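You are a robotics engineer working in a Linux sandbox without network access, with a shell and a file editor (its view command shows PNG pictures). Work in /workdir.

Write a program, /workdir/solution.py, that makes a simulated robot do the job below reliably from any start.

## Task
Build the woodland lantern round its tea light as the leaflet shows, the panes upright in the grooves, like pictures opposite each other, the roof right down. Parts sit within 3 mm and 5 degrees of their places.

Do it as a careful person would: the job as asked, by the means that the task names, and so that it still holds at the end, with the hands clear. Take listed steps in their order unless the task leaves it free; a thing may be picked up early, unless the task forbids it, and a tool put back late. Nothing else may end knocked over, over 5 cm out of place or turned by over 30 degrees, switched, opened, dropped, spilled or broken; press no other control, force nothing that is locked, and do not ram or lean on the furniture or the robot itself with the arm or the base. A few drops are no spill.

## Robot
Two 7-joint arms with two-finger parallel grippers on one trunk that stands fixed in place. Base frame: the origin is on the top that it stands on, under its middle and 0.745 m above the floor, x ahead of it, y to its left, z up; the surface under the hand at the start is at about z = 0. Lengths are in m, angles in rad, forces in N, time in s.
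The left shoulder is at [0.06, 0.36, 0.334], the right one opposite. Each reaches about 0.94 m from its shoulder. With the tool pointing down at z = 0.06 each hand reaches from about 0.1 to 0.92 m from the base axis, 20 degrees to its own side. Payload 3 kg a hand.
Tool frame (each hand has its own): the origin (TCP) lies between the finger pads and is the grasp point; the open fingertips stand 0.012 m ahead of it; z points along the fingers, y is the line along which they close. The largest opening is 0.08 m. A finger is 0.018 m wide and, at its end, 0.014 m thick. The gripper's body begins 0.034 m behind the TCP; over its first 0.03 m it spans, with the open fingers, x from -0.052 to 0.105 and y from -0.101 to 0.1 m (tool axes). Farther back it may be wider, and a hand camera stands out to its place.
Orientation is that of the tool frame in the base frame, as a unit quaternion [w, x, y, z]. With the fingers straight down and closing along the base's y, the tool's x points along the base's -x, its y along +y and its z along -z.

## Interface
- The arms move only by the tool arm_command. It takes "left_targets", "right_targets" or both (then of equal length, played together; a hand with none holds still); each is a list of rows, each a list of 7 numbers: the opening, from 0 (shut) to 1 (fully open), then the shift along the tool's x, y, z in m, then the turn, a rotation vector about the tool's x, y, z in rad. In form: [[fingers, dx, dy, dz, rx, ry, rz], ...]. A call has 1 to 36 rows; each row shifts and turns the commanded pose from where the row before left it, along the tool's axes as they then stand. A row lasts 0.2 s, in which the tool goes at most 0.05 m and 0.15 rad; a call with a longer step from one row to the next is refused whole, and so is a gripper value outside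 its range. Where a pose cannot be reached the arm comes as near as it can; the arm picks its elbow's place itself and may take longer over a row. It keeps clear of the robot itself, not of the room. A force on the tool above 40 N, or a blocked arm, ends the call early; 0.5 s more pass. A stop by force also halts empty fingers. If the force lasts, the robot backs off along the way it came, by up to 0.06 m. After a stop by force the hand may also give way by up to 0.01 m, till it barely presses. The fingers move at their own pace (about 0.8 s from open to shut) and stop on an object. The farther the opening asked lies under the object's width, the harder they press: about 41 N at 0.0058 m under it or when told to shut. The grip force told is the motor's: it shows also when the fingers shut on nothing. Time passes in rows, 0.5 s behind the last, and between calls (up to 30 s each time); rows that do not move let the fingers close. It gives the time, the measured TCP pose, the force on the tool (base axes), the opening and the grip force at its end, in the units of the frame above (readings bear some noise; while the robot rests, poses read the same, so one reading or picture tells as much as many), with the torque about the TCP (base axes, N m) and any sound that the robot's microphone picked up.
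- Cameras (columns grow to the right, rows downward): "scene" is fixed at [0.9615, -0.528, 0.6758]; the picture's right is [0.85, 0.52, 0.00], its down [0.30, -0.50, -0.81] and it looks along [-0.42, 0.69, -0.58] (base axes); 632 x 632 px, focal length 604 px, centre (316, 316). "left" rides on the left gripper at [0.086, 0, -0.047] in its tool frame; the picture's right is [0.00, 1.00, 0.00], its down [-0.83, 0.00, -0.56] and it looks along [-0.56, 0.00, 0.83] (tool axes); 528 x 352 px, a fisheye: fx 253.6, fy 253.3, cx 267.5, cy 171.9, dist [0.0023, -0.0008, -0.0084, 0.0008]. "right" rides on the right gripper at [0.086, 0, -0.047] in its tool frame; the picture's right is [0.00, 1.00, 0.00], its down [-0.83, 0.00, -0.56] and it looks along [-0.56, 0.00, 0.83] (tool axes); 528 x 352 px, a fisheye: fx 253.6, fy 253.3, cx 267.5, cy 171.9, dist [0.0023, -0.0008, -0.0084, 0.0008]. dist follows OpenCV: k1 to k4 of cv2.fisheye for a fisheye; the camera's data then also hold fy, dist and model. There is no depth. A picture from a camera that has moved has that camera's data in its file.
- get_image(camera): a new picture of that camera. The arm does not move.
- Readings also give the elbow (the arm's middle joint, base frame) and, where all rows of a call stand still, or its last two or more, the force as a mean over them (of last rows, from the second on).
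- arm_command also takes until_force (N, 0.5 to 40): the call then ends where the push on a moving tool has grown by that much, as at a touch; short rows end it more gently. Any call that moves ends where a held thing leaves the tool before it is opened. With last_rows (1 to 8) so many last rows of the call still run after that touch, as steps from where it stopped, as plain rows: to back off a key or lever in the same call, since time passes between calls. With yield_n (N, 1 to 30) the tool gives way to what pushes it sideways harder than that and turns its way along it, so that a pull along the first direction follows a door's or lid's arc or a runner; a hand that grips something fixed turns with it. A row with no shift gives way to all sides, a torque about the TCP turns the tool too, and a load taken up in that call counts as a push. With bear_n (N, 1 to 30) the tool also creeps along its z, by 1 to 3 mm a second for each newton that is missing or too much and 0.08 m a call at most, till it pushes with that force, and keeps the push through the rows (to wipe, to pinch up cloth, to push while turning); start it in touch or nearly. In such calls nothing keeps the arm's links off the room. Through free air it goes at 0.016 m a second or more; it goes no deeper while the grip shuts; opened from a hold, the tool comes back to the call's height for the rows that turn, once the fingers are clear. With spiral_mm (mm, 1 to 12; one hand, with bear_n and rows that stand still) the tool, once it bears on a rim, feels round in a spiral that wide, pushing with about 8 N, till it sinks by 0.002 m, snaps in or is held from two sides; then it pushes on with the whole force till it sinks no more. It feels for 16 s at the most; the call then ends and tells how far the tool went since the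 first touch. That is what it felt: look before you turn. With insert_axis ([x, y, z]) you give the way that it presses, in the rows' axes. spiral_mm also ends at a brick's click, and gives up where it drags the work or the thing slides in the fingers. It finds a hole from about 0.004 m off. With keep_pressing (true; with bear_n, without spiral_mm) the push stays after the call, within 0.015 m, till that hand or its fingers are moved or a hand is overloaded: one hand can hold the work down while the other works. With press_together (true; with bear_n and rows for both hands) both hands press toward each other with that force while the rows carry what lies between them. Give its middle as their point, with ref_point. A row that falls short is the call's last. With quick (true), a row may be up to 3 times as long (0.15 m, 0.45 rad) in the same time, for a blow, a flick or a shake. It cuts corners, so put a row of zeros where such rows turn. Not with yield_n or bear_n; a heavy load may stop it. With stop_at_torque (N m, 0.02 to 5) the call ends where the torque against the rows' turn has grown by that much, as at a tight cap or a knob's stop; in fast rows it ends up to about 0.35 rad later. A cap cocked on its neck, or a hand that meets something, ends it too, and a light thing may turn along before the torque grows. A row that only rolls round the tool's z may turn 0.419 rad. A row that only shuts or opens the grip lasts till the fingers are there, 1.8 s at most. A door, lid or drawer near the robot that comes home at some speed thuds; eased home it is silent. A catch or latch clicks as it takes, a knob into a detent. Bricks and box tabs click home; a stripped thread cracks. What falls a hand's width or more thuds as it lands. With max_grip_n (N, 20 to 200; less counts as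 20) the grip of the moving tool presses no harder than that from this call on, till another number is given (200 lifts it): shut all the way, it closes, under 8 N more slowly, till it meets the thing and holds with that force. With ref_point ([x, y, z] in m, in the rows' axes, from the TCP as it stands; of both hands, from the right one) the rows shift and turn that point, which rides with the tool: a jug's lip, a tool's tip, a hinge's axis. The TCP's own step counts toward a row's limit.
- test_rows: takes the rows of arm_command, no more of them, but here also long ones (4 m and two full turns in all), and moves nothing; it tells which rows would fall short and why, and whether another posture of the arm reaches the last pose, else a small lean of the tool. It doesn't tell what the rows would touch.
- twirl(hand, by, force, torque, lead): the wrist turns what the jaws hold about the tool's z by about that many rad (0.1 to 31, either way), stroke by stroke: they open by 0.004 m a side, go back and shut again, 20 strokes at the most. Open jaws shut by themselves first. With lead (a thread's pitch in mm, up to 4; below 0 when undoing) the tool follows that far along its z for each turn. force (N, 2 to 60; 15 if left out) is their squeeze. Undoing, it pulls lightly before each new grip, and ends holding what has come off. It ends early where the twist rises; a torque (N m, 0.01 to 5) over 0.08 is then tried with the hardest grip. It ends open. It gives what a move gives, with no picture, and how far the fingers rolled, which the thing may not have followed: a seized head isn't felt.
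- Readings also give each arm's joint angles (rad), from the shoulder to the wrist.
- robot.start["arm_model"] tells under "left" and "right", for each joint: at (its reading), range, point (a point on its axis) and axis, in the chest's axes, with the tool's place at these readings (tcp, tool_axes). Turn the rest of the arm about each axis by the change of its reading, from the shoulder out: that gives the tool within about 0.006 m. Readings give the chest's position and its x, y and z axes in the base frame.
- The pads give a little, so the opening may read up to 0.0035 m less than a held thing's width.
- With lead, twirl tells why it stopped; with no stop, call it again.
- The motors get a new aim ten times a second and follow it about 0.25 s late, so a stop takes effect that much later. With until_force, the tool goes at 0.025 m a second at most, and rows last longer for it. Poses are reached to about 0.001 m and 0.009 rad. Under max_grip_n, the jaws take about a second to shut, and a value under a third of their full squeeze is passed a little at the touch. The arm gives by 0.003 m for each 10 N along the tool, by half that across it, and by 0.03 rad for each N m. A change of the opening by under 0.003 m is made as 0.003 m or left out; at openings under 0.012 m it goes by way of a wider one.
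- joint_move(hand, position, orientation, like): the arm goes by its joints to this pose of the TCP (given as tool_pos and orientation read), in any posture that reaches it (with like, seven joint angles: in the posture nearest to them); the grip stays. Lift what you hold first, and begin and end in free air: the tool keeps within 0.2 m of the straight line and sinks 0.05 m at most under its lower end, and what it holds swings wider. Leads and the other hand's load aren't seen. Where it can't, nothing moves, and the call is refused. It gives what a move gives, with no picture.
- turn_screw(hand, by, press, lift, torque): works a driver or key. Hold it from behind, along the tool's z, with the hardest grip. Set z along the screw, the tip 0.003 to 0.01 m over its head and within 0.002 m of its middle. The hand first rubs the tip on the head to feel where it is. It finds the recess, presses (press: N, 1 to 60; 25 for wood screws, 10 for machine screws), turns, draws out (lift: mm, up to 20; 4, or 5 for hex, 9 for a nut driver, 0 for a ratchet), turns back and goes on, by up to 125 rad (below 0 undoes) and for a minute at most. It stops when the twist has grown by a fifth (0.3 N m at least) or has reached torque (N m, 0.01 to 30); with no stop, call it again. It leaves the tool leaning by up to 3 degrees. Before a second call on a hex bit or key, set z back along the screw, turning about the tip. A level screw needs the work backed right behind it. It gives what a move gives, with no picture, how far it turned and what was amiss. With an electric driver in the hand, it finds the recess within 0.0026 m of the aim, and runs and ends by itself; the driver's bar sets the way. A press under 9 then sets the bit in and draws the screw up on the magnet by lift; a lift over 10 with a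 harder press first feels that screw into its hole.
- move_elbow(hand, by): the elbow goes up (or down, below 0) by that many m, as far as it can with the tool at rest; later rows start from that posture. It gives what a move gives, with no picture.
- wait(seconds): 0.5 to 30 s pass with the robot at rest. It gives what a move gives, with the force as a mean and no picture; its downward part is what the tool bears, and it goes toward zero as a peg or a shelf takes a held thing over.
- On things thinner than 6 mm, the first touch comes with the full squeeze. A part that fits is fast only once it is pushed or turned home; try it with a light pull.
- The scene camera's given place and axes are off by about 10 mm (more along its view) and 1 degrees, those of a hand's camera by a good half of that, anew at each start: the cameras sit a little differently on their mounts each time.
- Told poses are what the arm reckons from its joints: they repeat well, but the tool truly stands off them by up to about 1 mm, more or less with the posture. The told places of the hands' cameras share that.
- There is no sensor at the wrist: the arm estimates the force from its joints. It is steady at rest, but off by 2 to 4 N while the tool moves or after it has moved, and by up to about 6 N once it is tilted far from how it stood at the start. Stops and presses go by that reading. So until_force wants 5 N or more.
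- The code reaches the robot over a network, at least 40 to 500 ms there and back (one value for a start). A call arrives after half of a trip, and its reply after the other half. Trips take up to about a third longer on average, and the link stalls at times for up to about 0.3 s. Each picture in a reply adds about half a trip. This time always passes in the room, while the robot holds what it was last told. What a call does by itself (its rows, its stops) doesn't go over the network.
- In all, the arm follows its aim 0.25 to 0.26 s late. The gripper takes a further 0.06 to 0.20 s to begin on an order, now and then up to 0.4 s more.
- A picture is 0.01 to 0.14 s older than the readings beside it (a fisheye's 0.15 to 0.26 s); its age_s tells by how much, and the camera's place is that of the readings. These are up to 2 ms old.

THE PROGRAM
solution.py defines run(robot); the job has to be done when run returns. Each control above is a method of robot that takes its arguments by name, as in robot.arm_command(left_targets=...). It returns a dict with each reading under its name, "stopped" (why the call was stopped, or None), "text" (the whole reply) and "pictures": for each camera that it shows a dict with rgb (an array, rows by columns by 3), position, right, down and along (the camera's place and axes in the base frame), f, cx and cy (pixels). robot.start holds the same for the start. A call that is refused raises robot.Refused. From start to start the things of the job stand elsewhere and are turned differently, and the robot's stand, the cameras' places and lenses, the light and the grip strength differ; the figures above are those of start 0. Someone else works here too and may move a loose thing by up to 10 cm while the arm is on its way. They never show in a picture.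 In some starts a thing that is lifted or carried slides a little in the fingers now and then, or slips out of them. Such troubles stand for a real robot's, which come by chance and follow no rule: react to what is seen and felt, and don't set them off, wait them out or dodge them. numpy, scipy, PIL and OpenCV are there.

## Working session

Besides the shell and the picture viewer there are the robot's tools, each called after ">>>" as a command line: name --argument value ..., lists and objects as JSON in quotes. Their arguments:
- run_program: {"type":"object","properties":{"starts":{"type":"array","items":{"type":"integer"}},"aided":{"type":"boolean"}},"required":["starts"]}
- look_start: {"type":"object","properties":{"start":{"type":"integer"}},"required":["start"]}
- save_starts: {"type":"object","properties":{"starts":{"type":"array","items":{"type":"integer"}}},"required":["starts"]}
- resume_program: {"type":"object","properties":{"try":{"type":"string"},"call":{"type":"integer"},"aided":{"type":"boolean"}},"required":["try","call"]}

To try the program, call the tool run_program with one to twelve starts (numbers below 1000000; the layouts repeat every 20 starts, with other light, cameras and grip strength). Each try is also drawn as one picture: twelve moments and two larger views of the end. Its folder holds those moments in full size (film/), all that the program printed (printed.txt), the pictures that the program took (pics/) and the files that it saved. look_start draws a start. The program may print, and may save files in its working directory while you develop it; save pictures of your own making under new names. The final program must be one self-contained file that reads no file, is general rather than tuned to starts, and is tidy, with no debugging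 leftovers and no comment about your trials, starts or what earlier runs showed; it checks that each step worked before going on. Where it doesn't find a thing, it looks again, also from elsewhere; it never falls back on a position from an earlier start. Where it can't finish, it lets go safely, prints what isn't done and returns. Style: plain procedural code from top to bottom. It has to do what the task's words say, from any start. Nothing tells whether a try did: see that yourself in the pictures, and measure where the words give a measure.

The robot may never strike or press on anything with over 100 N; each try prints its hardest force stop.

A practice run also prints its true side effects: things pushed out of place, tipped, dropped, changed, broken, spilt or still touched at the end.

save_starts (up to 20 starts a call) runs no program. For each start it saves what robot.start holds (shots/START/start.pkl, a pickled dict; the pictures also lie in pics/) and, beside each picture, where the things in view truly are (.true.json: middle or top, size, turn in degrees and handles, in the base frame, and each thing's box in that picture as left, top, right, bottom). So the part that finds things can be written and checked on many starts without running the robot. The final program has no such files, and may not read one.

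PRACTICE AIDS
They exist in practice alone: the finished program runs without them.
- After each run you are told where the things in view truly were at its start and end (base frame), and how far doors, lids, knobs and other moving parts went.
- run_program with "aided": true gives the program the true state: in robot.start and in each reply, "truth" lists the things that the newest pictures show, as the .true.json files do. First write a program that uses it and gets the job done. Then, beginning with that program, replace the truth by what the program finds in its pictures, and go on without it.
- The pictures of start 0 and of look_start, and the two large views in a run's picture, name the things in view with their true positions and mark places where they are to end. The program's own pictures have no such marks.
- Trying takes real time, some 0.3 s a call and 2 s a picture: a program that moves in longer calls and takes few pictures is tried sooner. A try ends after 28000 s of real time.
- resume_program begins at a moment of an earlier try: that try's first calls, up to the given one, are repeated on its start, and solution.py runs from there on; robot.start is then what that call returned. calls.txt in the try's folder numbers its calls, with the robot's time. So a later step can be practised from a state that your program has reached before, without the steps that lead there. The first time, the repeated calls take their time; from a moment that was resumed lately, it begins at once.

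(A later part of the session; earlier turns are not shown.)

View /workdir/pics/b.png

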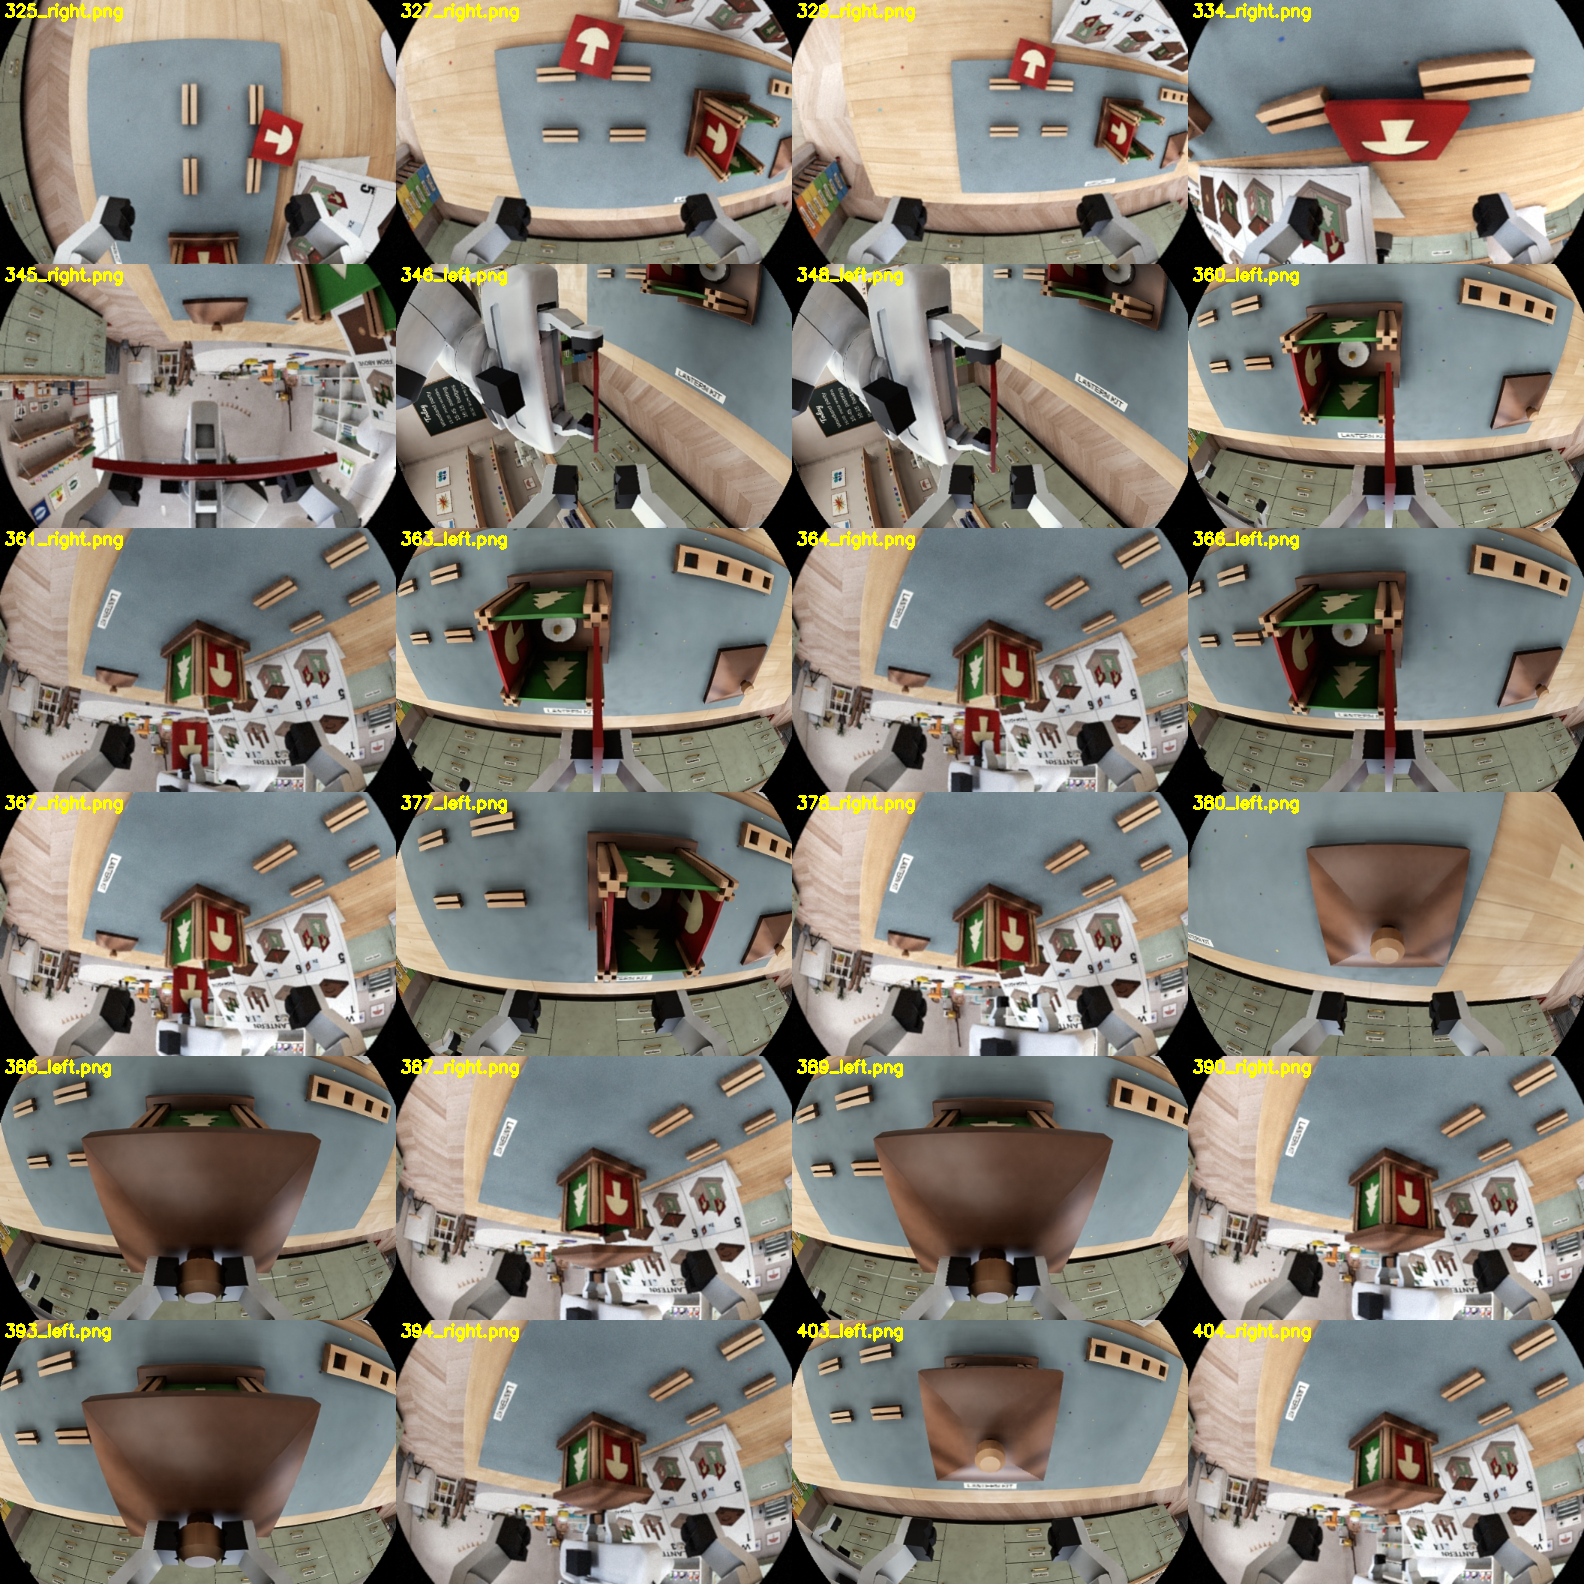

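>>> run_program --starts '[130,131,132,133,134,135,136,137,138,139]'

```text
start 130: the program ran to its end; ended at 747 s after 368 calls; force stops 0; side effects: none; picture: runs/037_start130/film.png
truly, at the start (base frame, m): electric tea light middle [0.667, 0.011, 0.028], turned -173.0 degrees; grooved post middle [0.41, 0.046, 0.059], turned 90.0 degrees; grooved post middle [0.41, 0.092, 0.059], turned 90.0 degrees; grooved post middle [0.41, 0.138, 0.059], turned 90.0 degrees; grooved post middle [0.41, 0.184, 0.059], turned 90.0 degrees; fir pane middle [0.415, -0.265, 0.05], turned 90.0 degrees; toadstool pane middle [0.415, -0.37, 0.05], turned 90.0 degrees; toadstool pane middle [0.51, -0.265, 0.05], turned 90.0 degrees; fir pane middle [0.51, -0.37, 0.05], turned 90.0 degrees; lantern roof middle [0.572, 0.139, 0.036], turned 1.0 degrees; lantern leaflet middle [0.25, -0.132, 0.133], turned 90.0 degrees; lantern foot middle [0.49, -0.1, 0.019], turned 90.0 degrees; lantern kit board middle [0.525, -0.1, 0.012], turned 90.0 degrees
truly, at the end (base frame, m): grooved post middle [0.45, -0.139, 0.065], turned -180.0 degrees; grooved post middle [0.53, -0.138, 0.065], turned 180.0 degrees; grooved post middle [0.529, -0.058, 0.065], turned 91.0 degrees; toadstool pane middle [0.49, -0.139, 0.07], turned 1.0 degrees; fir pane middle [0.53, -0.098, 0.07], turned 91.0 degrees; lantern roof middle [0.489, -0.098, 0.135], turned 0.0 degrees; lantern foot middle [0.489, -0.099, 0.019], turned 91.0 degrees; lantern leaflet middle [0.25, -0.132, 0.133], turned 90.0 degrees; lantern kit board middle [0.525, -0.1, 0.012], turned 90.0 degrees
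Setback with the roof: it is not where it was seen.
Setback with the roof: stopped in row 7 (left hand): the held thing left the tool; the commanded pose is now the measured one.
The lantern is built.

start 131: the program ran to its end; ended at 458 s after 323 calls; force stops 0; side effects: none; picture: runs/037_start131/film.png
truly, at the start (base frame, m): electric tea light middle [0.62, 0.121, 0.028], turned 134.0 degrees; grooved post middle [0.46, 0.146, 0.059], turned 90.0 degrees; grooved post middle [0.46, 0.192, 0.059], turned 90.0 degrees; grooved post middle [0.46, 0.238, 0.059], turned 90.0 degrees; grooved post middle [0.46, 0.284, 0.059], turned 90.0 degrees; fir pane middle [0.465, -0.165, 0.05], turned 90.0 degrees; toadstool pane middle [0.465, -0.27, 0.05], turned 90.0 degrees; toadstool pane middle [0.56, -0.165, 0.05], turned 90.0 degrees; fir pane middle [0.56, -0.27, 0.05], turned 90.0 degrees; lantern roof middle [0.596, 0.268, 0.036], turned 131.0 degrees; lantern foot middle [0.54, 0.0, 0.019], turned 90.0 degrees; lantern kit board middle [0.575, 0.0, 0.012], turned 90.0 degrees; lantern leaflet middle [0.28, -0.007, 0.133], turned 86.0 degrees
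truly, at the end (base frame, m): grooved post middle [0.499, -0.041, 0.065], turned -179.0 degrees; grooved post middle [0.498, 0.039, 0.065], turned -179.0 degrees; grooved post middle [0.579, -0.04, 0.065], turned -179.0 degrees; grooved post middle [0.578, 0.04, 0.065], turned 90.0 degrees; fir pane middle [0.499, -0.001, 0.07], turned 91.0 degrees; toadstool pane middle [0.538, 0.04, 0.07], turned 1.0 degrees; toadstool pane middle [0.54, -0.04, 0.07], turned 1.0 degrees; fir pane middle [0.578, 0.0, 0.07], turned 91.0 degrees; lantern roof middle [0.538, 0.0, 0.135], turned -179.0 degrees; lantern leaflet middle [0.28, -0.007, 0.133], turned 86.0 degrees; lantern foot middle [0.539, 0.0, 0.019], turned 91.0 degrees; lantern kit board middle [0.575, 0.0, 0.012], turned 90.0 degrees
The lantern is built.

start 132: the program ran to its end; ended at 541 s after 335 calls; force stops 0; side effects: none; picture: runs/037_start132/film.png
truly, at the start (base frame, m): electric tea light middle [0.689, 0.149, 0.028], turned 36.0 degrees; grooved post middle [0.46, 0.146, 0.059], turned 90.0 degrees; grooved post middle [0.46, 0.192, 0.059], turned 90.0 degrees; grooved post middle [0.46, 0.238, 0.059], turned 90.0 degrees; grooved post middle [0.46, 0.284, 0.059], turned 90.0 degrees; fir pane middle [0.465, -0.165, 0.05], turned 90.0 degrees; toadstool pane middle [0.465, -0.27, 0.05], turned 90.0 degrees; toadstool pane middle [0.56, -0.165, 0.05], turned 90.0 degrees; fir pane middle [0.56, -0.27, 0.05], turned 90.0 degrees; lantern roof middle [0.595, 0.272, 0.036], turned 124.0 degrees; lantern foot middle [0.54, 0.0, 0.019], turned 90.0 degrees; lantern kit board middle [0.575, 0.0, 0.012], turned 90.0 degrees; lantern leaflet middle [0.293, -0.017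, 0.133], turned 90.0 degrees
truly, at the end (base frame, m): grooved post middle [0.5, -0.041, 0.065], turned -180.0 degrees; grooved post middle [0.5, 0.039, 0.065], turned -180.0 degrees; grooved post middle [0.58, -0.04, 0.065], turned -180.0 degrees; grooved post middle [0.58, 0.04, 0.065], turned 90.0 degrees; fir pane middle [0.5, 0.0, 0.07], turned 90.0 degrees; toadstool pane middle [0.54, -0.04, 0.07], turned 0.0 degrees; fir pane middle [0.58, 0.0, 0.07], turned 90.0 degrees; lantern roof middle [0.54, 0.0, 0.135], turned -180.0 degrees; lantern leaflet middle [0.293, -0.017, 0.133], turned 90.0 degrees; lantern foot middle [0.54, 0.0, 0.019], turned 90.0 degrees; lantern kit board middle [0.575, 0.0, 0.012], turned 90.0 degrees
Setback with the roof: it is not where it was seen.
The lantern is built.

start 133: the program ran to its end; ended at 444 s after 312 calls; force stops 0; side effects: none; picture: runs/037_start133/film.png
truly, at the start (base frame, m): electric tea light middle [0.688, -0.01, 0.028], turned -147.0 degrees; grooved post middle [0.46, 0.046, 0.059], turned 90.0 degrees; grooved post middle [0.46, 0.092, 0.059], turned 90.0 degrees; grooved post middle [0.46, 0.138, 0.059], turned 90.0 degrees; grooved post middle [0.46, 0.184, 0.059], turned 90.0 degrees; fir pane middle [0.465, -0.265, 0.05], turned 90.0 degrees; toadstool pane middle [0.465, -0.37, 0.05], turned 90.0 degrees; toadstool pane middle [0.56, -0.265, 0.05], turned 90.0 degrees; fir pane middle [0.56, -0.37, 0.05], turned 90.0 degrees; lantern roof middle [0.619, 0.176, 0.036], turned -164.0 degrees; lantern leaflet middle [0.279, -0.112, 0.133], turned 85.0 degrees; lantern foot middle [0.54, -0.1, 0.019], turned 90.0 degrees; lantern kit board middle [0.575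, -0.1, 0.012], turned 90.0 degrees
truly, at the end (base frame, m): grooved post middle [0.499, -0.141, 0.065], turned -180.0 degrees; grooved post middle [0.499, -0.061, 0.065], turned -180.0 degrees; grooved post middle [0.579, -0.14, 0.065], turned -180.0 degrees; grooved post middle [0.579, -0.061, 0.065], turned 90.0 degrees; fir pane middle [0.499, -0.101, 0.07], turned 90.0 degrees; toadstool pane middle [0.54, -0.14, 0.07], turned 0.0 degrees; fir pane middle [0.579, -0.101, 0.07], turned 90.0 degrees; lantern roof middle [0.54, -0.102, 0.135], turned -90.0 degrees; lantern leaflet middle [0.279, -0.112, 0.133], turned 85.0 degrees; lantern foot middle [0.539, -0.101, 0.019], turned 90.0 degrees; lantern kit board middle [0.575, -0.1, 0.012], turned 90.0 degrees
The lantern is built.

start 134: the program ran to its end; ended at 455 s after 323 calls; force stops 0; side effects: none; picture: runs/037_start134/film.png
truly, at the start (base frame, m): electric tea light middle [0.717, 0.216, 0.028], turned -24.0 degrees; grooved post middle [0.46, 0.146, 0.059], turned 90.0 degrees; grooved post middle [0.46, 0.192, 0.059], turned 90.0 degrees; grooved post middle [0.46, 0.238, 0.059], turned 90.0 degrees; grooved post middle [0.46, 0.284, 0.059], turned 90.0 degrees; fir pane middle [0.465, -0.165, 0.05], turned 90.0 degrees; toadstool pane middle [0.465, -0.27, 0.05], turned 90.0 degrees; toadstool pane middle [0.56, -0.165, 0.05], turned 90.0 degrees; fir pane middle [0.56, -0.27, 0.05], turned 90.0 degrees; lantern roof middle [0.572, 0.329, 0.036], turned 147.0 degrees; lantern foot middle [0.54, 0.0, 0.019], turned 90.0 degrees; lantern kit board middle [0.575, 0.0, 0.012], turned 90.0 degrees; lantern leaflet middle [0.291, -0.014, 0.133], turned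 90.0 degrees
truly, at the end (base frame, m): grooved post middle [0.501, -0.042, 0.065], turned -178.0 degrees; grooved post middle [0.499, 0.038, 0.065], turned -179.0 degrees; grooved post middle [0.581, -0.04, 0.065], turned -179.0 degrees; grooved post middle [0.579, 0.04, 0.065], turned 91.0 degrees; fir pane middle [0.5, -0.002, 0.07], turned 92.0 degrees; toadstool pane middle [0.539, 0.04, 0.07], turned 1.0 degrees; toadstool pane middle [0.542, -0.04, 0.07], turned 2.0 degrees; fir pane middle [0.58, 0.001, 0.07], turned 91.0 degrees; lantern roof middle [0.54, -0.001, 0.135], turned -179.0 degrees; lantern leaflet middle [0.291, -0.014, 0.133], turned 90.0 degrees; lantern foot middle [0.54, -0.001, 0.019], turned 91.0 degrees; lantern kit board middle [0.575, 0.0, 0.012], turned 90.0 degrees
The lantern is built.

start 135: the program ran to its end; ended at 463 s after 311 calls; force stops 0; side effects: none; picture: runs/037_start135/film.png
truly, at the start (base frame, m): electric tea light middle [0.619, 0.124, 0.028], turned 159.0 degrees; grooved post middle [0.46, 0.146, 0.059], turned 90.0 degrees; grooved post middle [0.46, 0.192, 0.059], turned 90.0 degrees; grooved post middle [0.46, 0.238, 0.059], turned 90.0 degrees; grooved post middle [0.46, 0.284, 0.059], turned 90.0 degrees; fir pane middle [0.465, -0.165, 0.05], turned 90.0 degrees; toadstool pane middle [0.465, -0.27, 0.05], turned 90.0 degrees; toadstool pane middle [0.56, -0.165, 0.05], turned 90.0 degrees; fir pane middle [0.56, -0.27, 0.05], turned 90.0 degrees; lantern roof middle [0.553, 0.309, 0.036], turned 75.0 degrees; lantern leaflet middle [0.306, -0.106, 0.133], turned 91.0 degrees; lantern foot middle [0.54, 0.0, 0.019], turned 90.0 degrees; lantern kit board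 middle [0.575, 0.0, 0.012], turned 90.0 degrees
truly, at the end (base frame, m): grooved post middle [0.5, -0.04, 0.065], turned -180.0 degrees; grooved post middle [0.5, 0.04, 0.065], turned 180.0 degrees; grooved post middle [0.58, -0.04, 0.065], turned 179.0 degrees; grooved post middle [0.58, 0.04, 0.065], turned 90.0 degrees; fir pane middle [0.5, 0.0, 0.07], turned 90.0 degrees; toadstool pane middle [0.541, 0.041, 0.07], turned 0.0 degrees; toadstool pane middle [0.54, -0.039, 0.07], turned 0.0 degrees; fir pane middle [0.58, 0.0, 0.07], turned 89.0 degrees; lantern roof middle [0.54, 0.0, 0.135], turned 90.0 degrees; lantern leaflet middle [0.306, -0.106, 0.133], turned 91.0 degrees; lantern foot middle [0.54, 0.0, 0.019], turned 90.0 degrees; lantern kit board middle [0.575, 0.0, 0.012], turned 90.0 degrees
The lantern is built.

start 136: the program ran to its end; ended at 434 s after 305 calls; force stops 0; side effects: none; picture: runs/037_start136/film.png
truly, at the start (base frame, m): electric tea light middle [0.696, 0.148, 0.028], turned 54.0 degrees; grooved post middle [0.46, 0.146, 0.059], turned 90.0 degrees; grooved post middle [0.46, 0.192, 0.059], turned 90.0 degrees; grooved post middle [0.46, 0.238, 0.059], turned 90.0 degrees; grooved post middle [0.46, 0.284, 0.059], turned 90.0 degrees; fir pane middle [0.465, -0.165, 0.05], turned 90.0 degrees; toadstool pane middle [0.465, -0.27, 0.05], turned 90.0 degrees; toadstool pane middle [0.56, -0.165, 0.05], turned 90.0 degrees; fir pane middle [0.56, -0.27, 0.05], turned 90.0 degrees; lantern roof middle [0.62, 0.272, 0.036], turned -59.0 degrees; lantern foot middle [0.54, 0.0, 0.019], turned 90.0 degrees; lantern leaflet middle [0.289, 0.05, 0.133], turned 93.0 degrees; lantern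 kit board middle [0.575, 0.0, 0.012], turned 90.0 degrees
truly, at the end (base frame, m): grooved post middle [0.501, -0.04, 0.065], turned -180.0 degrees; grooved post middle [0.5, 0.04, 0.065], turned -180.0 degrees; grooved post middle [0.58, -0.039, 0.065], turned 180.0 degrees; grooved post middle [0.58, 0.041, 0.065], turned 90.0 degrees; fir pane middle [0.501, 0.0, 0.07], turned 90.0 degrees; toadstool pane middle [0.541, -0.039, 0.07], turned 0.0 degrees; fir pane middle [0.581, 0.0, 0.07], turned 90.0 degrees; lantern roof middle [0.541, 0.0, 0.135], turned 0.0 degrees; lantern leaflet middle [0.289, 0.05, 0.133], turned 93.0 degrees; lantern foot middle [0.54, 0.0, 0.019], turned 90.0 degrees; lantern kit board middle [0.575, 0.0, 0.012], turned 90.0 degrees
The lantern is built.

start 137: the program ran to its end; ended at 555 s after 303 calls; force stops 0; side effects: none; picture: runs/037_start137/film.png
truly, at the start (base frame, m): electric tea light middle [0.611, 0.171, 0.028], turned -55.0 degrees; grooved post middle [0.36, 0.246, 0.059], turned 90.0 degrees; grooved post middle [0.36, 0.292, 0.059], turned 90.0 degrees; grooved post middle [0.36, 0.338, 0.059], turned 90.0 degrees; grooved post middle [0.36, 0.384, 0.059], turned 90.0 degrees; fir pane middle [0.365, -0.065, 0.05], turned 90.0 degrees; toadstool pane middle [0.365, -0.17, 0.05], turned 90.0 degrees; toadstool pane middle [0.46, -0.065, 0.05], turned 90.0 degrees; fir pane middle [0.46, -0.17, 0.05], turned 90.0 degrees; lantern roof middle [0.493, 0.3, 0.036], turned -81.0 degrees; lantern foot middle [0.44, 0.1, 0.019], turned 90.0 degrees; lantern kit board middle [0.475, 0.1, 0.012], turned 90.0 degrees; lantern leaflet middle [0.192, 0.033, 0.133], turned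 89.0 degrees
truly, at the end (base frame, m): grooved post middle [0.4, 0.06, 0.065], turned -180.0 degrees; grooved post middle [0.4, 0.141, 0.065], turned 180.0 degrees; grooved post middle [0.48, 0.06, 0.065], turned 180.0 degrees; grooved post middle [0.48, 0.14, 0.065], turned 90.0 degrees; toadstool pane middle [0.44, 0.141, 0.07], turned 0.0 degrees; toadstool pane middle [0.44, 0.06, 0.07], turned 0.0 degrees; fir pane middle [0.481, 0.101, 0.07], turned 90.0 degrees; lantern roof middle [0.44, 0.101, 0.135], turned -90.0 degrees; lantern foot middle [0.44, 0.1, 0.019], turned 90.0 degrees; lantern kit board middle [0.475, 0.1, 0.012], turned 90.0 degrees; lantern leaflet middle [0.192, 0.033, 0.133], turned 89.0 degrees
The lantern is built.

start 138: the program ran to its end; ended at 1553 s after 789 calls; force stops 13, the hardest at 53 N; side effects: none; picture: runs/037_start138/film.png
truly, at the start (base frame, m): electric tea light middle [0.565, 0.091, 0.028], turned 168.0 degrees; grooved post middle [0.36, 0.146, 0.059], turned 90.0 degrees; grooved post middle [0.36, 0.192, 0.059], turned 90.0 degrees; grooved post middle [0.36, 0.238, 0.059], turned 90.0 degrees; grooved post middle [0.36, 0.284, 0.059], turned 90.0 degrees; fir pane middle [0.365, -0.165, 0.05], turned 90.0 degrees; toadstool pane middle [0.365, -0.27, 0.05], turned 90.0 degrees; toadstool pane middle [0.46, -0.165, 0.05], turned 90.0 degrees; fir pane middle [0.46, -0.27, 0.05], turned 90.0 degrees; lantern roof middle [0.544, 0.325, 0.036], turned 55.0 degrees; lantern kit board middle [0.475, 0.0, 0.012], turned 90.0 degrees; lantern foot middle [0.44, 0.0, 0.019], turned 90.0 degrees
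truly, at the end (base frame, m): electric tea light middle [0.44, 0.001, 0.041], turned 168.0 degrees; grooved post middle [0.401, -0.04, 0.065], turned -179.0 degrees; grooved post middle [0.399, 0.04, 0.065], turned -179.0 degrees; grooved post middle [0.481, -0.039, 0.065], turned -179.0 degrees; grooved post middle [0.479, 0.041, 0.065], turned 91.0 degrees; fir pane middle [0.4, 0.001, 0.07], turned 91.0 degrees; toadstool pane middle [0.419, -0.138, 0.017], turned 23.0 degrees; toadstool pane middle [0.44, -0.039, 0.07], turned 1.0 degrees; fir pane middle [0.48, 0.001, 0.07], turned 91.0 degrees; lantern roof middle [0.544, 0.325, 0.036], turned 55.0 degrees; lantern foot middle [0.44, 0.0, 0.019], turned 91.0 degrees; lantern kit board middle [0.475, 0.0, 0.012], turned 90.0 degrees; lantern leaflet middle [0.18, -0.063, 0.133], turned 88.0 degrees
Setback with the post: stopped in row 10 (left hand): the held thing left the tool; the commanded pose is now the measured one.
Setback with the toadstool pane: stopped in row 13 (right hand): the held thing left the tool; the commanded pose is now the measured one.
Setback with the toadstool pane: stopped in row 5 (right hand): the held thing left the tool; the commanded pose is now the measured one.
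Setback with the toadstool pane: the fingers met something on their way.
Setback with the toadstool pane: the fingers met something on their way.
Setback with the toadstool pane: the fingers met something on their way.
Setback with the toadstool pane: the fingers met something on their way.
Setback with the toadstool pane: the fingers met something on their way.
Setback with the toadstool pane: the fingers met something on their way.
Setback with the toadstool pane: the fingers met something on their way.
Setback with the toadstool pane: the fingers met something on their way.
Setback with the toadstool pane: the fingers met something on their way.
Setback with the toadstool pane: the fingers met something on their way.
Setback with the toadstool pane: the fingers met something on their way.
Setback with the toadstool pane: the fingers met something on their way.
Setback with the toadstool pane: the fingers met something on their way.
Stopped: the fingers met something on their way. Not built in: toadstool pane, roof.

start 139: the program ran to its end; ended at 516 s after 323 calls; force stops 0; side effects: none; picture: runs/037_start139/film.png
truly, at the start (base frame, m): electric tea light middle [0.661, 0.185, 0.028], turned 146.0 degrees; grooved post middle [0.46, 0.146, 0.059], turned 90.0 degrees; grooved post middle [0.46, 0.192, 0.059], turned 90.0 degrees; grooved post middle [0.46, 0.238, 0.059], turned 90.0 degrees; grooved post middle [0.46, 0.284, 0.059], turned 90.0 degrees; fir pane middle [0.465, -0.165, 0.05], turned 90.0 degrees; toadstool pane middle [0.465, -0.27, 0.05], turned 90.0 degrees; toadstool pane middle [0.56, -0.165, 0.05], turned 90.0 degrees; fir pane middle [0.56, -0.27, 0.05], turned 90.0 degrees; lantern roof middle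 [0.569, 0.325, 0.036], turned -89.0 degrees; lantern foot middle [0.54, 0.0, 0.019], turned 90.0 degrees; lantern kit board middle [0.575, 0.0, 0.012], turned 90.0 degrees; lantern leaflet middle [0.298, -0.02, 0.133], turned 89.0 degrees
truly, at the end (base frame, m): grooved post middle [0.499, -0.041, 0.065], turned -179.0 degrees; grooved post middle [0.498, 0.039, 0.065], turned -179.0 degrees; grooved post middle [0.579, -0.04, 0.065], turned -179.0 degrees; grooved post middle [0.578, 0.04, 0.065], turned 91.0 degrees; fir pane middle [0.498, -0.001, 0.07], turned 91.0 degrees; toadstool pane middle [0.538, 0.04, 0.07], turned 1.0 degrees; toadstool pane middle [0.539, -0.04, 0.07], turned 1.0 degrees; fir pane middle [0.578, 0.0, 0.07], turned 91.0 degrees; lantern roof middle [0.539, -0.001, 0.135], turned -89.0 degrees; lantern leaflet middle [0.298, -0.02, 0.133], turned 89.0 degrees; lantern foot middle [0.539, 0.0, 0.019], turned 91.0 degrees; lantern kit board middle [0.575, 0.0, 0.012], turned 90.0 degrees
The lantern is built.
```

```bash
cd /workdir && sed -n 1,480p solution.py
```

```text
"""Builds the woodland lantern: tea light, four posts, four panes, roof.

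Every part has a small solid model.  Its edges are fitted to the pictures of the
hand cameras, which are first calibrated on the lantern's foot.  One hand sets a
part in while the other hand watches from the side.  Each step is checked by
touch and by sight; after a setback the board is surveyed anew, and a part that
has fallen is picked up from where it lies.

Poses are 4 x 4 matrices.  Parts, hands and views are records with a pose T,
told in the frame that they are "on" (a hand or the foot), else in the base
frame.  A part's origin is the middle of its underside, with z up; a pane's x
runs along its width.  The record "cell" holds the robot and all that is known.
"""
from contextlib import suppress
from functools import cache
from itertools import product
from types import SimpleNamespace as Record

import cv2
import numpy as np
from numpy.linalg import inv, norm
from scipy.ndimage import maximum_filter1d
from scipy.spatial import ConvexHull
from scipy.spatial.transform import Rotation

BOARD = 0.009           # height of the kit board
QUARTER = np.pi / 2
LIGHT, BROWN, TAN, RED, GREEN, WHITE, YELLOW = range(7)
RANDOM = np.random.default_rng(0)


# ---------------------------------------------------------------- poses

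def shift(x=0.0, y=0.0, z=0.0):
    T = np.eye(4)
    T[:3, 3] = x, y, z
    return T


def turn(x=0.0, y=0.0, z=0.0):
    T = np.eye(4)
    T[:3, :3] = Rotation.from_rotvec([x, y, z]).as_matrix()
    return T


def step(six):
    return shift(*six[:3]) @ turn(*six[3:])


def many_poses(rotations, places):
    poses = np.tile(np.eye(4), (len(places), 1, 1))
    poses[:, :3, :3], poses[:, :3, 3] = rotations.as_matrix(), places
    return poses


def offset(A, B):
    """The shift and rotation vector that lead from pose A to pose B, in A's axes."""
    D = inv(A) @ B
    return np.r_[D[:3, 3], Rotation.from_matrix(D[:3, :3]).as_rotvec()]


def apply(T, points):
    return np.asarray(points) @ T[:3, :3].T + T[:3, 3]


def unit(v):
    return v / (norm(v, axis=-1, keepdims=True) + 1e-12)


def heading(T):
    return np.arctan2(T[1, 0], T[0, 0])


def level(T):
    """The nearest pose that stands upright on the board."""
    return shift(*T[:2, 3], BOARD) @ turn(z=heading(T))


def spread(x, y, z, about_x, about_y, about_z):
    """Six spreads given in mm and mrad."""
    return np.array([x, y, z, about_x, about_y, about_z]) / 1000


def altered(record, **changes):
    return Record(**{**vars(record), **changes})


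def world(frame):
    """A frame's pose in the base frame."""
    return frame.T if frame.on is None else world(frame.on) @ frame.T


SIDES = [turn(z=k * QUARTER) for k in range(4)]
MOUNT = shift(0.086, 0, -0.047) @ turn(-0.467, -0.467, 1.520)   # a hand camera in its tool frame, as designed
ARM_SPREAD = spread(0.6, 0.6, 0.6, 2, 2, 2)     # how far a tool may stand off its told pose
STANDING = spread(2, 2, 0.4, 3, 3, 50)          # how far an upright part may be off the pose it was found in
FALLEN = spread(2.5, 2.5, 2.5, 40, 40, 40)      # the same for a fallen one
HELD = spread(2, 0.5, 3, 4, 40, 3)              # the pads hold a part flat, but it may slide and swivel


# ---------------------------------------------------------------- models of the parts

def rings(levels, sides=4):
    """Corners of an upright solid, from its half width at several heights."""
    angles = (np.arange(sides) + 0.5) * 2 * np.pi / sides
    wide = 1 / np.cos(np.pi / sides)
    return [(r * wide * np.cos(a), r * wide * np.sin(a), z) for r, z in levels for a in angles]


def box(xs, ys, zs):
    return [(x, y, z) for x in xs for y in ys for z in zs]


def planes(corners):
    """A convex solid as the equations of its faces."""
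    return np.unique(ConvexHull(corners).equations.round(7), axis=0)


def outline(corners, colour):
    """Edges of a convex solid: each shows where its first face is seen and its second is not."""
    corners = np.array(corners)
    hull = ConvexHull(corners)
    edges = []
    for face, triangle, neighbours in zip(hull.equations, hull.simplices, hull.neighbors):
        for k, other in enumerate(hull.equations[neighbours]):
            a, b = corners[np.delete(triangle, k)]
            if np.cross(face[:3], other[:3]) @ (b - a) < 0:
                a, b = b, a
            if face[:3] @ other[:3] < 0.9999 and norm(b - a) > 0.0025:
                edges.append((a, b, face, other, colour))
    return edges


def marks(line, normal, colour, places=(np.eye(4),)):
    """Edges along a line on a face, with the colour on its left."""
    edges = []
    for T in places:
        points, n = apply(T, line), T[:3, :3] @ normal
        edges += [(a, b, np.r_[n, -n @ a], np.zeros(4), colour) for a, b in zip(points, points[1:])]
    return edges


def shape(pieces, edges, spacing, colour, core, yaws):
    """A model: convex pieces, samples on its edges, its main colour, a few points in it, and turns to search."""
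    samples = []
    for a, b, *looks in edges:
        count = max(1, round(norm(b - a) / spacing))
        samples += [(a + (b - a) * (k + 0.5) / count, unit(b - a), *looks) for k in range(count)]
    order = np.argsort(np.arange(len(samples)) * 0.618034 % 1)
    points, tangents, front, back, colours = (np.array(column)[order] for column in zip(*samples))
    corners = np.concatenate(pieces)
    return Record(pieces=pieces, solids=[planes(piece) for piece in pieces], corners=corners,
                  middle=corners.max(axis=0) * (0, 0, 0.5), points=points, tangents=tangents, front=front, back=back,
                  colours=colours, spacing=spacing, colour=colour, core=core, yaws=yaws)


def foot_shape():
    block = rings([(0.058, 0), (0.058, 0.0185), (0.0565, 0.020)])
    socket, recess = rings([(0.0086, 0.0195)])[::-1], rings([(0.0208, 0.020)], 24)[::-1]
    holes = (marks(socket + socket[:1], (0, 0, 1), LIGHT, [T @ shift(0.04, 0.04) for T in SIDES])
             + marks(recess + recess[:1], (0, 0, 1), LIGHT))
    return shape([block], outline(block, BROWN) + holes, 0.004,
                 BROWN, rings([(0.028, 0.02)], 8), np.arange(18) * QUARTER / 18)


def tea_light_shape():
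    body = rings([(0.018, 0), (0.019, 0.002), (0.019, 0.019)], 24)
    flame = rings([(0.002, 0.019), (0.004, 0.023), (0.0038, 0.029), (0.001, 0.037)], 6)
    rim = rings([(0.019, 0.019)], 24)
    edges = outline(body, WHITE) + marks(rim + rim[:1], (0, 0, 1), WHITE) + 3 * outline(flame, YELLOW)
    return shape([body, flame], edges, 0.003, WHITE, rings([(0.012, 0.019)], 8), [0])


def post_shape():
    bar = rings([(0.008, 0), (0.008, 0.0975), (0.0075, 0.1)])
    grooves = (marks([(0.008, 0.0018, 0.097), (0.008, 0.0018, 0)], (1, 0, 0), LIGHT, SIDES)
               + marks([(0.008, -0.0018, 0), (0.008, -0.0018, 0.097)], (1, 0, 0), LIGHT, SIDES))
    notch = [(0.0075, -0.0027, 0.1), (0.0037, -0.0027, 0.1), (0.0037, 0.0027, 0.1), (0.0075, 0.0027, 0.1)]
    edges = outline(bar, TAN) + grooves + marks(notch, (0, 0, 1), LIGHT, SIDES)
    return shape([bar], edges, 0.003,
                 TAN, box((-0.005, 0.005), (-0.005, 0.005), (0.05, 0.085)), np.arange(6) * QUARTER / 6)


def pane_shape(colour, half_picture):
    plate = box((-0.036, 0.036), (-0.0015, 0.0015), (0.002, 0.082)) + box((-0.0347, 0.0347), (-0.0015, 0.0015), (0,))
    right = np.array([(x, 1.5, z) for x, z in half_picture]) / 1000
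    picture = np.concatenate([right[::-1], right[1:] * (-1, 1, 1), right[-1:]])
    return shape([plate], outline(plate, colour) + marks(picture, (0, 1, 0), colour, SIDES[::2]), 0.003,
                 colour, [(0, 0, 0.080), (0, 0, 0.076)], np.arange(36) * np.pi / 36)


def roof_shape():
    cap = rings([(0.058, 0), (0.058, 0.012), (0.008, 0.036)])
    knob = rings([(0.009, 0.042), (0.0105, 0.044), (0.0105, 0.052), (0.009, 0.054)], 12)
    return shape([cap, knob], outline(cap, BROWN) + outline(knob, LIGHT), 0.004,
                 BROWN, rings([(0.04, 0.02)], 8), np.arange(18) * QUARTER / 18)


# one half of each pane's picture, in mm
FIR = [(0, 70), (12, 52), (7, 52), (17.5, 37), (10, 37), (22.5, 19.7), (4.4, 19.7), (4.4, 11.5)]
TOADSTOOL = [(0, 67), (8.8, 65), (16, 59.2), (21, 51.2), (23, 40.2), (6.3, 40.2), (9, 13.5)]
SHAPES = {"foot": foot_shape(), "tea light": tea_light_shape(), "post": post_shape(), "roof": roof_shape(),
          "fir pane": pane_shape(GREEN, FIR), "toadstool pane": pane_shape(RED, TOADSTOOL)}


def gripper_pieces(opening):
    """The hand's body and fingers in the tool frame."""
    pieces = [box((-0.032, 0.032), (-0.101, 0.101), (-0.1, -0.034))]
    for side in (-1, 1):
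        inner = side * opening / 2
        pieces.append(box((-0.009, 0.009), (inner, inner + side * 0.014), (-0.008, 0.012)))
        pieces.append(box((-0.011, 0.011), (inner + side * 0.004, inner + side * 0.028), (-0.034, -0.008)))
    return pieces


CAMERA_AND_WRIST = [box((-0.052, 0.105), (-0.03, 0.03), (-0.1, -0.034)), rings([(0.055, -0.15), (0.055, -0.1)], 8),
                    rings([(0.14, -0.25), (0.14, -0.17), (0.09, -0.14)], 8)]


def middle(part):
    return apply(world(part), SHAPES[part.name].middle)


def upside_down(T, name):
    return T @ shift(*2 * SHAPES[name].middle) @ turn(x=np.pi)


def placed(T, name):
    return [apply(T, piece) for piece in SHAPES[name].pieces]


def bulk(pieces):
    """Convex pieces as solids and as points along their edges, for measuring gaps."""
    edges = [(a, b) for piece in pieces for a, b, *_ in outline(piece, LIGHT) if tuple(a) < tuple(b)]
    return Record(solids=[planes(piece) for piece in pieces],
                  points=np.concatenate([np.linspace(a, b, 2 + int(norm(b - a) / 0.012)) for a, b in edges]))


def distance(points, solids):
    """How far each point lies from the nearest solid; below 0 inside it."""
    return np.min([(points @ solid[:, :3].T + solid[:, 3]).max(axis=-1) for solid in solids], axis=0)


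def gap(moving, T, standing):
    """The least distance between a bulk at the pose T and a standing one; below 0 if they overlap."""
    return min(distance(apply(T, moving.points), standing.solids).min(),
               distance(apply(inv(T), standing.points), moving.solids).min())


# ---------------------------------------------------------------- pictures

def ramp(value, low, high):
    return np.clip((value - low) / (high - low), 0, 1)


def colour_maps(image):
    """How much each pixel looks like each colour of the kit."""
    r, g, b = np.log(image + 8).transpose(2, 0, 1)
    warm, sunny = r - g, g - b
    wood = ramp(warm, 0.0, 0.15) * ramp(warm, 0.95, 0.7)
    return np.array([ramp(r, 3.2, 5.6) * 2,
                     wood * ramp(warm - 0.7 * sunny, 0.04, 0.16),
                     wood * ramp(sunny - 0.5 * warm, 0.0, 0.1) * ramp(g, 5.3, 5.05),
                     ramp(warm, 0.55, 1.0),
                     ramp(warm, -0.2, -0.5) * ramp(sunny, 0.05, 0.3),
                     ramp(np.minimum(r, b), 5.2, 5.4),
                     ramp(sunny - warm, 0.12, 0.35) * ramp(warm, -0.05, 0.1)], np.float32)


def groove_map(image):
    """Where a thin dark line in pale wood is near: what tells a lying post from the table."""
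    patch = np.ones((5, 5), np.uint8)
    line = np.log(image + 8).transpose(2, 0, 1)
    r, g, b = np.log(cv2.morphologyEx(image, cv2.MORPH_CLOSE, patch) + 8).transpose(2, 0, 1)
    pale = ramp(r - g, 0.1, 0.2) * ramp(r - g, 0.7, 0.55) * ramp(g - b - 0.5 * (r - g), 0, 0.1)
    dark = ramp(g - line[1], 0.15, 0.35) * ramp(line[0] - line[1], 0, 0.1) * ramp(line[0] - line[1], 0.8, 0.6)
    return cv2.dilate(pale * dark, patch)


def make_view(picture, tool, mount, gain, hands):
    """A picture with its colour maps, its lens, the tool's pose and the hands that may hide things in it."""
    image = cv2.GaussianBlur(picture["rgb"].astype(np.float32) * np.float32(gain), (0, 0), 0.6)
    maps = colour_maps(image)
    rows, columns = image.shape[:2]
    return Record(T=tool, told=tool, on=None, mount=mount, image=image, maps=maps, hands=hands,
                  focal=np.array([picture["f"], picture["fy"]]), dist=picture["dist"],
                  centre=np.array([picture["cx"], picture["cy"]]), size=np.array([columns, rows]))


def camera(view):
    return view.T @ view.mount.T


def pixels(view, points):
    """Where points given in the camera's frame show in its fisheye picture."""
    radius = np.hypot(points[..., 0], points[..., 1]) + 1e-12
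    angle = np.arctan2(radius, points[..., 2])
    bent = angle * np.polyval([*view.dist[::-1], 1], np.minimum(angle, 1.3) ** 2)
    return points[..., :2] * (bent / radius)[..., None] * view.focal + view.centre


def in_picture(view, uv):
    return ((uv > 3) & (uv < view.size - 4)).all(axis=-1) & (norm(uv - view.centre, axis=-1) < 260)


def nearest_pixels(view, uv):
    """Rows and columns, for reading a map."""
    u, v = np.moveaxis(np.clip(np.rint(uv), 0, view.size - 1).astype(int), -1, 0)
    return v, u


def showing(model, eyes, count=None):
    """Which edge samples are on the outline or on a face well seen, from eyes in the model's frame."""
    front, back = model.front[:count], model.back[:count]
    least = np.outer(norm(eyes - model.middle, axis=1), np.where(back.any(axis=1), 0, 0.25))
    eyes = np.c_[eyes, np.ones(len(eyes))]
    return (eyes @ front.T > least) & (eyes @ back.T <= 0)


def hidden(points, eye, solid, margin):
    """Which points lie in or behind a convex solid, grown by margin."""
    start = solid[:, :3] @ eye + solid[:, 3] - margin
    slope = (points - eye) @ solid[:, :3].T
    slope[slope == 0] = 1e-12
    crossing = -start / slope
    enter = np.where(slope < 0, crossing, 0).max(axis=1)
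    leave = np.where(slope > 0, crossing, 1).min(axis=1)
    return np.maximum(enter, 0) < np.minimum(leave, 1)


def visible_edges(view, part, parts):
    """The part's edge samples that the view should show: points, tangents and colours."""
    model, T, lens = SHAPES[part.name], world(part), camera(view)
    keep = showing(model, apply(inv(T), [lens[:3, 3]]))[0]
    points, tangents = apply(T, model.points), model.tangents @ T[:3, :3].T
    uv, next_uv = (pixels(view, apply(inv(lens), p)) for p in (points, points + tangents * model.spacing))
    keep &= in_picture(view, uv) & (norm(next_uv - uv, axis=1) > np.linspace(0.3, 3, len(uv)))
    blockers = [(world(other), SHAPES[other.name].solids, 0.0015) for other in parts if other is not part]
    for place, solids, margin in blockers + [(T, model.solids, -0.0008)] + view.hands:
        back = inv(place)
        for solid in solids:
            keep[keep] = ~hidden(apply(back, points[keep]), apply(back, lens[:3, 3]), solid, margin)
    return points[keep], tangents[keep], model.colours[keep]


def nearest_edges(view, uv, normals, colours, reach):
    """Along each normal, how far off the best edge of that colour lies, and how clear it is."""
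    steps = np.arange(-reach - 2, reach + 2.1, 0.5)
    line = uv[:, None] + normals[:, None] * steps[:, None]
    across = normals[:, None, ::-1] * (-1, 1)
    profile = sum(cv2.remap(view.image, np.float32(line + k * across), None, cv2.INTER_CUBIC,
                            borderMode=cv2.BORDER_REPLICATE) for k in (-1, 0, 1)) / 3
    likeness = colour_maps(np.maximum(profile, 0))[colours, np.arange(len(uv))]
    contrast = np.clip(likeness[:, :-8] - likeness[:, 8:], 0, 1)
    shaded = colours == WHITE       # white takes any shade, so any step counts
    contrast[shaded] = ramp(norm(profile[:, :-8] - profile[:, 8:], axis=2), 10, 80)[shaded]
    slope = norm(profile[:, 2:] - profile[:, :-2], axis=2)
    before, here, after = slope[:, 2:-4], slope[:, 3:-3], slope[:, 4:-2]
    clear = np.where((here >= before) & (here > after), contrast * here / (here + 10), 0)
    best = np.arange(len(uv)), (clear * np.exp(-0.5 * (steps[4:-4] / reach) ** 2)).argmax(axis=1)
    bend = np.minimum(before - 2 * here + after, -1e-6)[best]
    return steps[4:-4][best[1]] + 0.25 * np.clip((before - after)[best] / bend, -1, 1), clear[best]


def edge_misses(view, part, parts, reach):
    """For the part's visible edge samples: place, miss in pixels, its gradient, and clearness."""
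    points, tangents, colours = visible_edges(view, part, parts)
    if not len(points):
        return points, np.zeros(0), points, np.zeros(0)
    back = inv(camera(view))
    uv = pixels(view, apply(back, points))
    motion = np.stack([pixels(view, apply(back, points + d)) - uv for d in np.eye(3) * 1e-6], axis=2) / 1e-6
    normals = unit(np.einsum("nij,nj->ni", motion, tangents))[:, ::-1] * (-1, 1)
    misses, clear = nearest_edges(view, uv, normals, colours, reach)
    return points, misses, np.einsum("ni,nij->nj", normals, motion), clear


def matches(views, part, parts):
    """For each visible edge sample of the part, whether it shows where it is expected."""
    _, misses, _, clear = map(np.concatenate, zip(*[edge_misses(v, part, parts, 2) for v in views]))
    return (abs(misses) < 1.2) & (clear > 0.1)


def support(views, part, parts):
    """The share of the part's visible edges that the pictures bear out."""
    matched = matches(views, part, parts)
    return matched.sum() / max(len(matched), 15)


def fit(views, targets, parts, free, reaches=(4, 3, 2, 1.5)):
    """Moves frames till the targets' edges lie on those in the pictures.

    free lists (frame, expected pose, six spreads about it); parts may hide the targets.
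    """
    stiffness = np.concatenate([1 / spreads ** 2 for _, _, spreads in free])
    for reach in reaches:
        rows = []
        for view in views:
            for part in targets:
                points, misses, gradient, clear = edge_misses(view, part, parts, reach)
                slopes = np.zeros((len(points), len(free), 6))
                for k, (frame, _, _) in enumerate(free):
                    sign = (frame is part or frame is part.on) - (frame is view or frame is view.mount)
                    if sign:
                        T = camera(view) if frame is view.mount else world(frame)
                        lever = np.cross(points - T[:3, 3], gradient)
                        slopes[:, k] = sign * np.c_[gradient @ T[:3, :3], lever @ T[:3, :3]]
                rows.append((slopes.reshape(-1, stiffness.size), misses, ramp(clear, 0.05, 0.4)))
        slopes, misses, trust = map(np.concatenate, zip(*rows))
        astray = np.concatenate([offset(expected, frame.T) for frame, expected, _ in free])
        change = np.zeros(stiffness.size)
        for scale in np.geomspace(reach, max(0.5, reach / 5), 6):
            weighted = slopes.T * trust / (1 + ((misses - slopes @ change) / scale) ** 2) ** 2
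            change = np.linalg.solve(weighted @ slopes + np.diag(stiffness), weighted @ misses - stiffness * astray)
        for (frame, _, _), six in zip(free, change.reshape(-1, 6)):
            frame.T = frame.T @ step(six)


# ---------------------------------------------------------------- searching

def scores(views, model, poses, samples, span=0.002):
    """For many poses at once, the mean contrast in the part's colours across its edges."""
    total, count = np.zeros(len(poses)), np.zeros(len(poses))
    for view in views:
        for first in range(0, len(poses), 3000):
            local = inv(camera(view)) @ poses[first:first + 3000]
            R, p = local[:, :3, :3], local[:, :3, 3]
            m, n = np.nonzero(showing(model, -np.einsum("mji,mj->mi", R, p), samples))
            points = np.einsum("kij,kj->ki", R[m], model.points[n]) + p[m]
            out = np.cross(unit(points), np.einsum("kij,kj->ki", R[m], model.tangents[n]))
            inner, outer = (pixels(view, points + unit(out) * side) for side in (-span, span))
            weight = in_picture(view, inner) * norm(out, axis=1) / norm(points, axis=1)
            contrast = np.subtract(*(view.maps[(model.colours[n], *nearest_pixels(view, uv))] for uv in (inner, outer)))
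            total += np.bincount(first + m, np.clip(contrast, -0.3, 0.7) * weight, len(poses))
            count += np.bincount(first + m, weight, len(poses))
    return total / np.maximum(count, 0.4 * count.max() + 1)


def best_poses(views, model, poses):
    """The likeliest of many poses, best first: quick ratings thin them out for a full one."""
    for keep, share in ((5000, 0.1), (1000, 0.3), (1000, 1)):
        if len(poses) > keep or share == 1:
            poses = poses[np.argsort(-scores(views, model, poses, int(share * len(model.points))))[:keep]]
    return poses


def nearest_views(views, point):
    """The four views that show a point best."""
    def remoteness(view):
        local = apply(inv(camera(view)), point)
        return norm(local) + (not in_picture(view, pixels(view, local)))
    return sorted(views, key=remoteness)[:4]


def candidate(views, name, T, parts, loose):
    """Fits a part that may be at the pose T, and rates it."""
    part = Record(name=name, T=T, on=None, loose=loose)
    close = nearest_views(views, middle(part))
    fit(close, [part], parts, [(part, T, 2 * loose)])
    part.share = support(close, part, parts)
    return part


def free_places(model, parts, near=(0.55, 0.0), radius=np.inf):
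    """Places on the board, within a radius of a point, where a part could stand beside the known parts."""
    places = np.mgrid[0.28:0.82:0.003, -0.56:0.6:0.003, BOARD:1].reshape(3, -1).T
    places = places[norm(places[:, :2] - near[:2], axis=1) < radius]
    for other in parts:
        inside = apply(inv(world(other)), places)[:, :2]
        room = SHAPES[other.name].corners[:, :2].max(axis=0) + model.corners[:, 1].max() * 0.8
        places = places[(abs(inside) > room).any(axis=1)]
    return places


def upright_poses(views, model, places):
    """The likeliest poses of a part that stands at one of these places, best first."""
    poses = np.tile([turn(z=yaw) for yaw in model.yaws], (len(places), 1, 1))
    poses[:, :3, 3] = np.repeat(places, len(model.yaws), axis=0)
    return best_poses(views, model, poses) if len(poses) else poses
```

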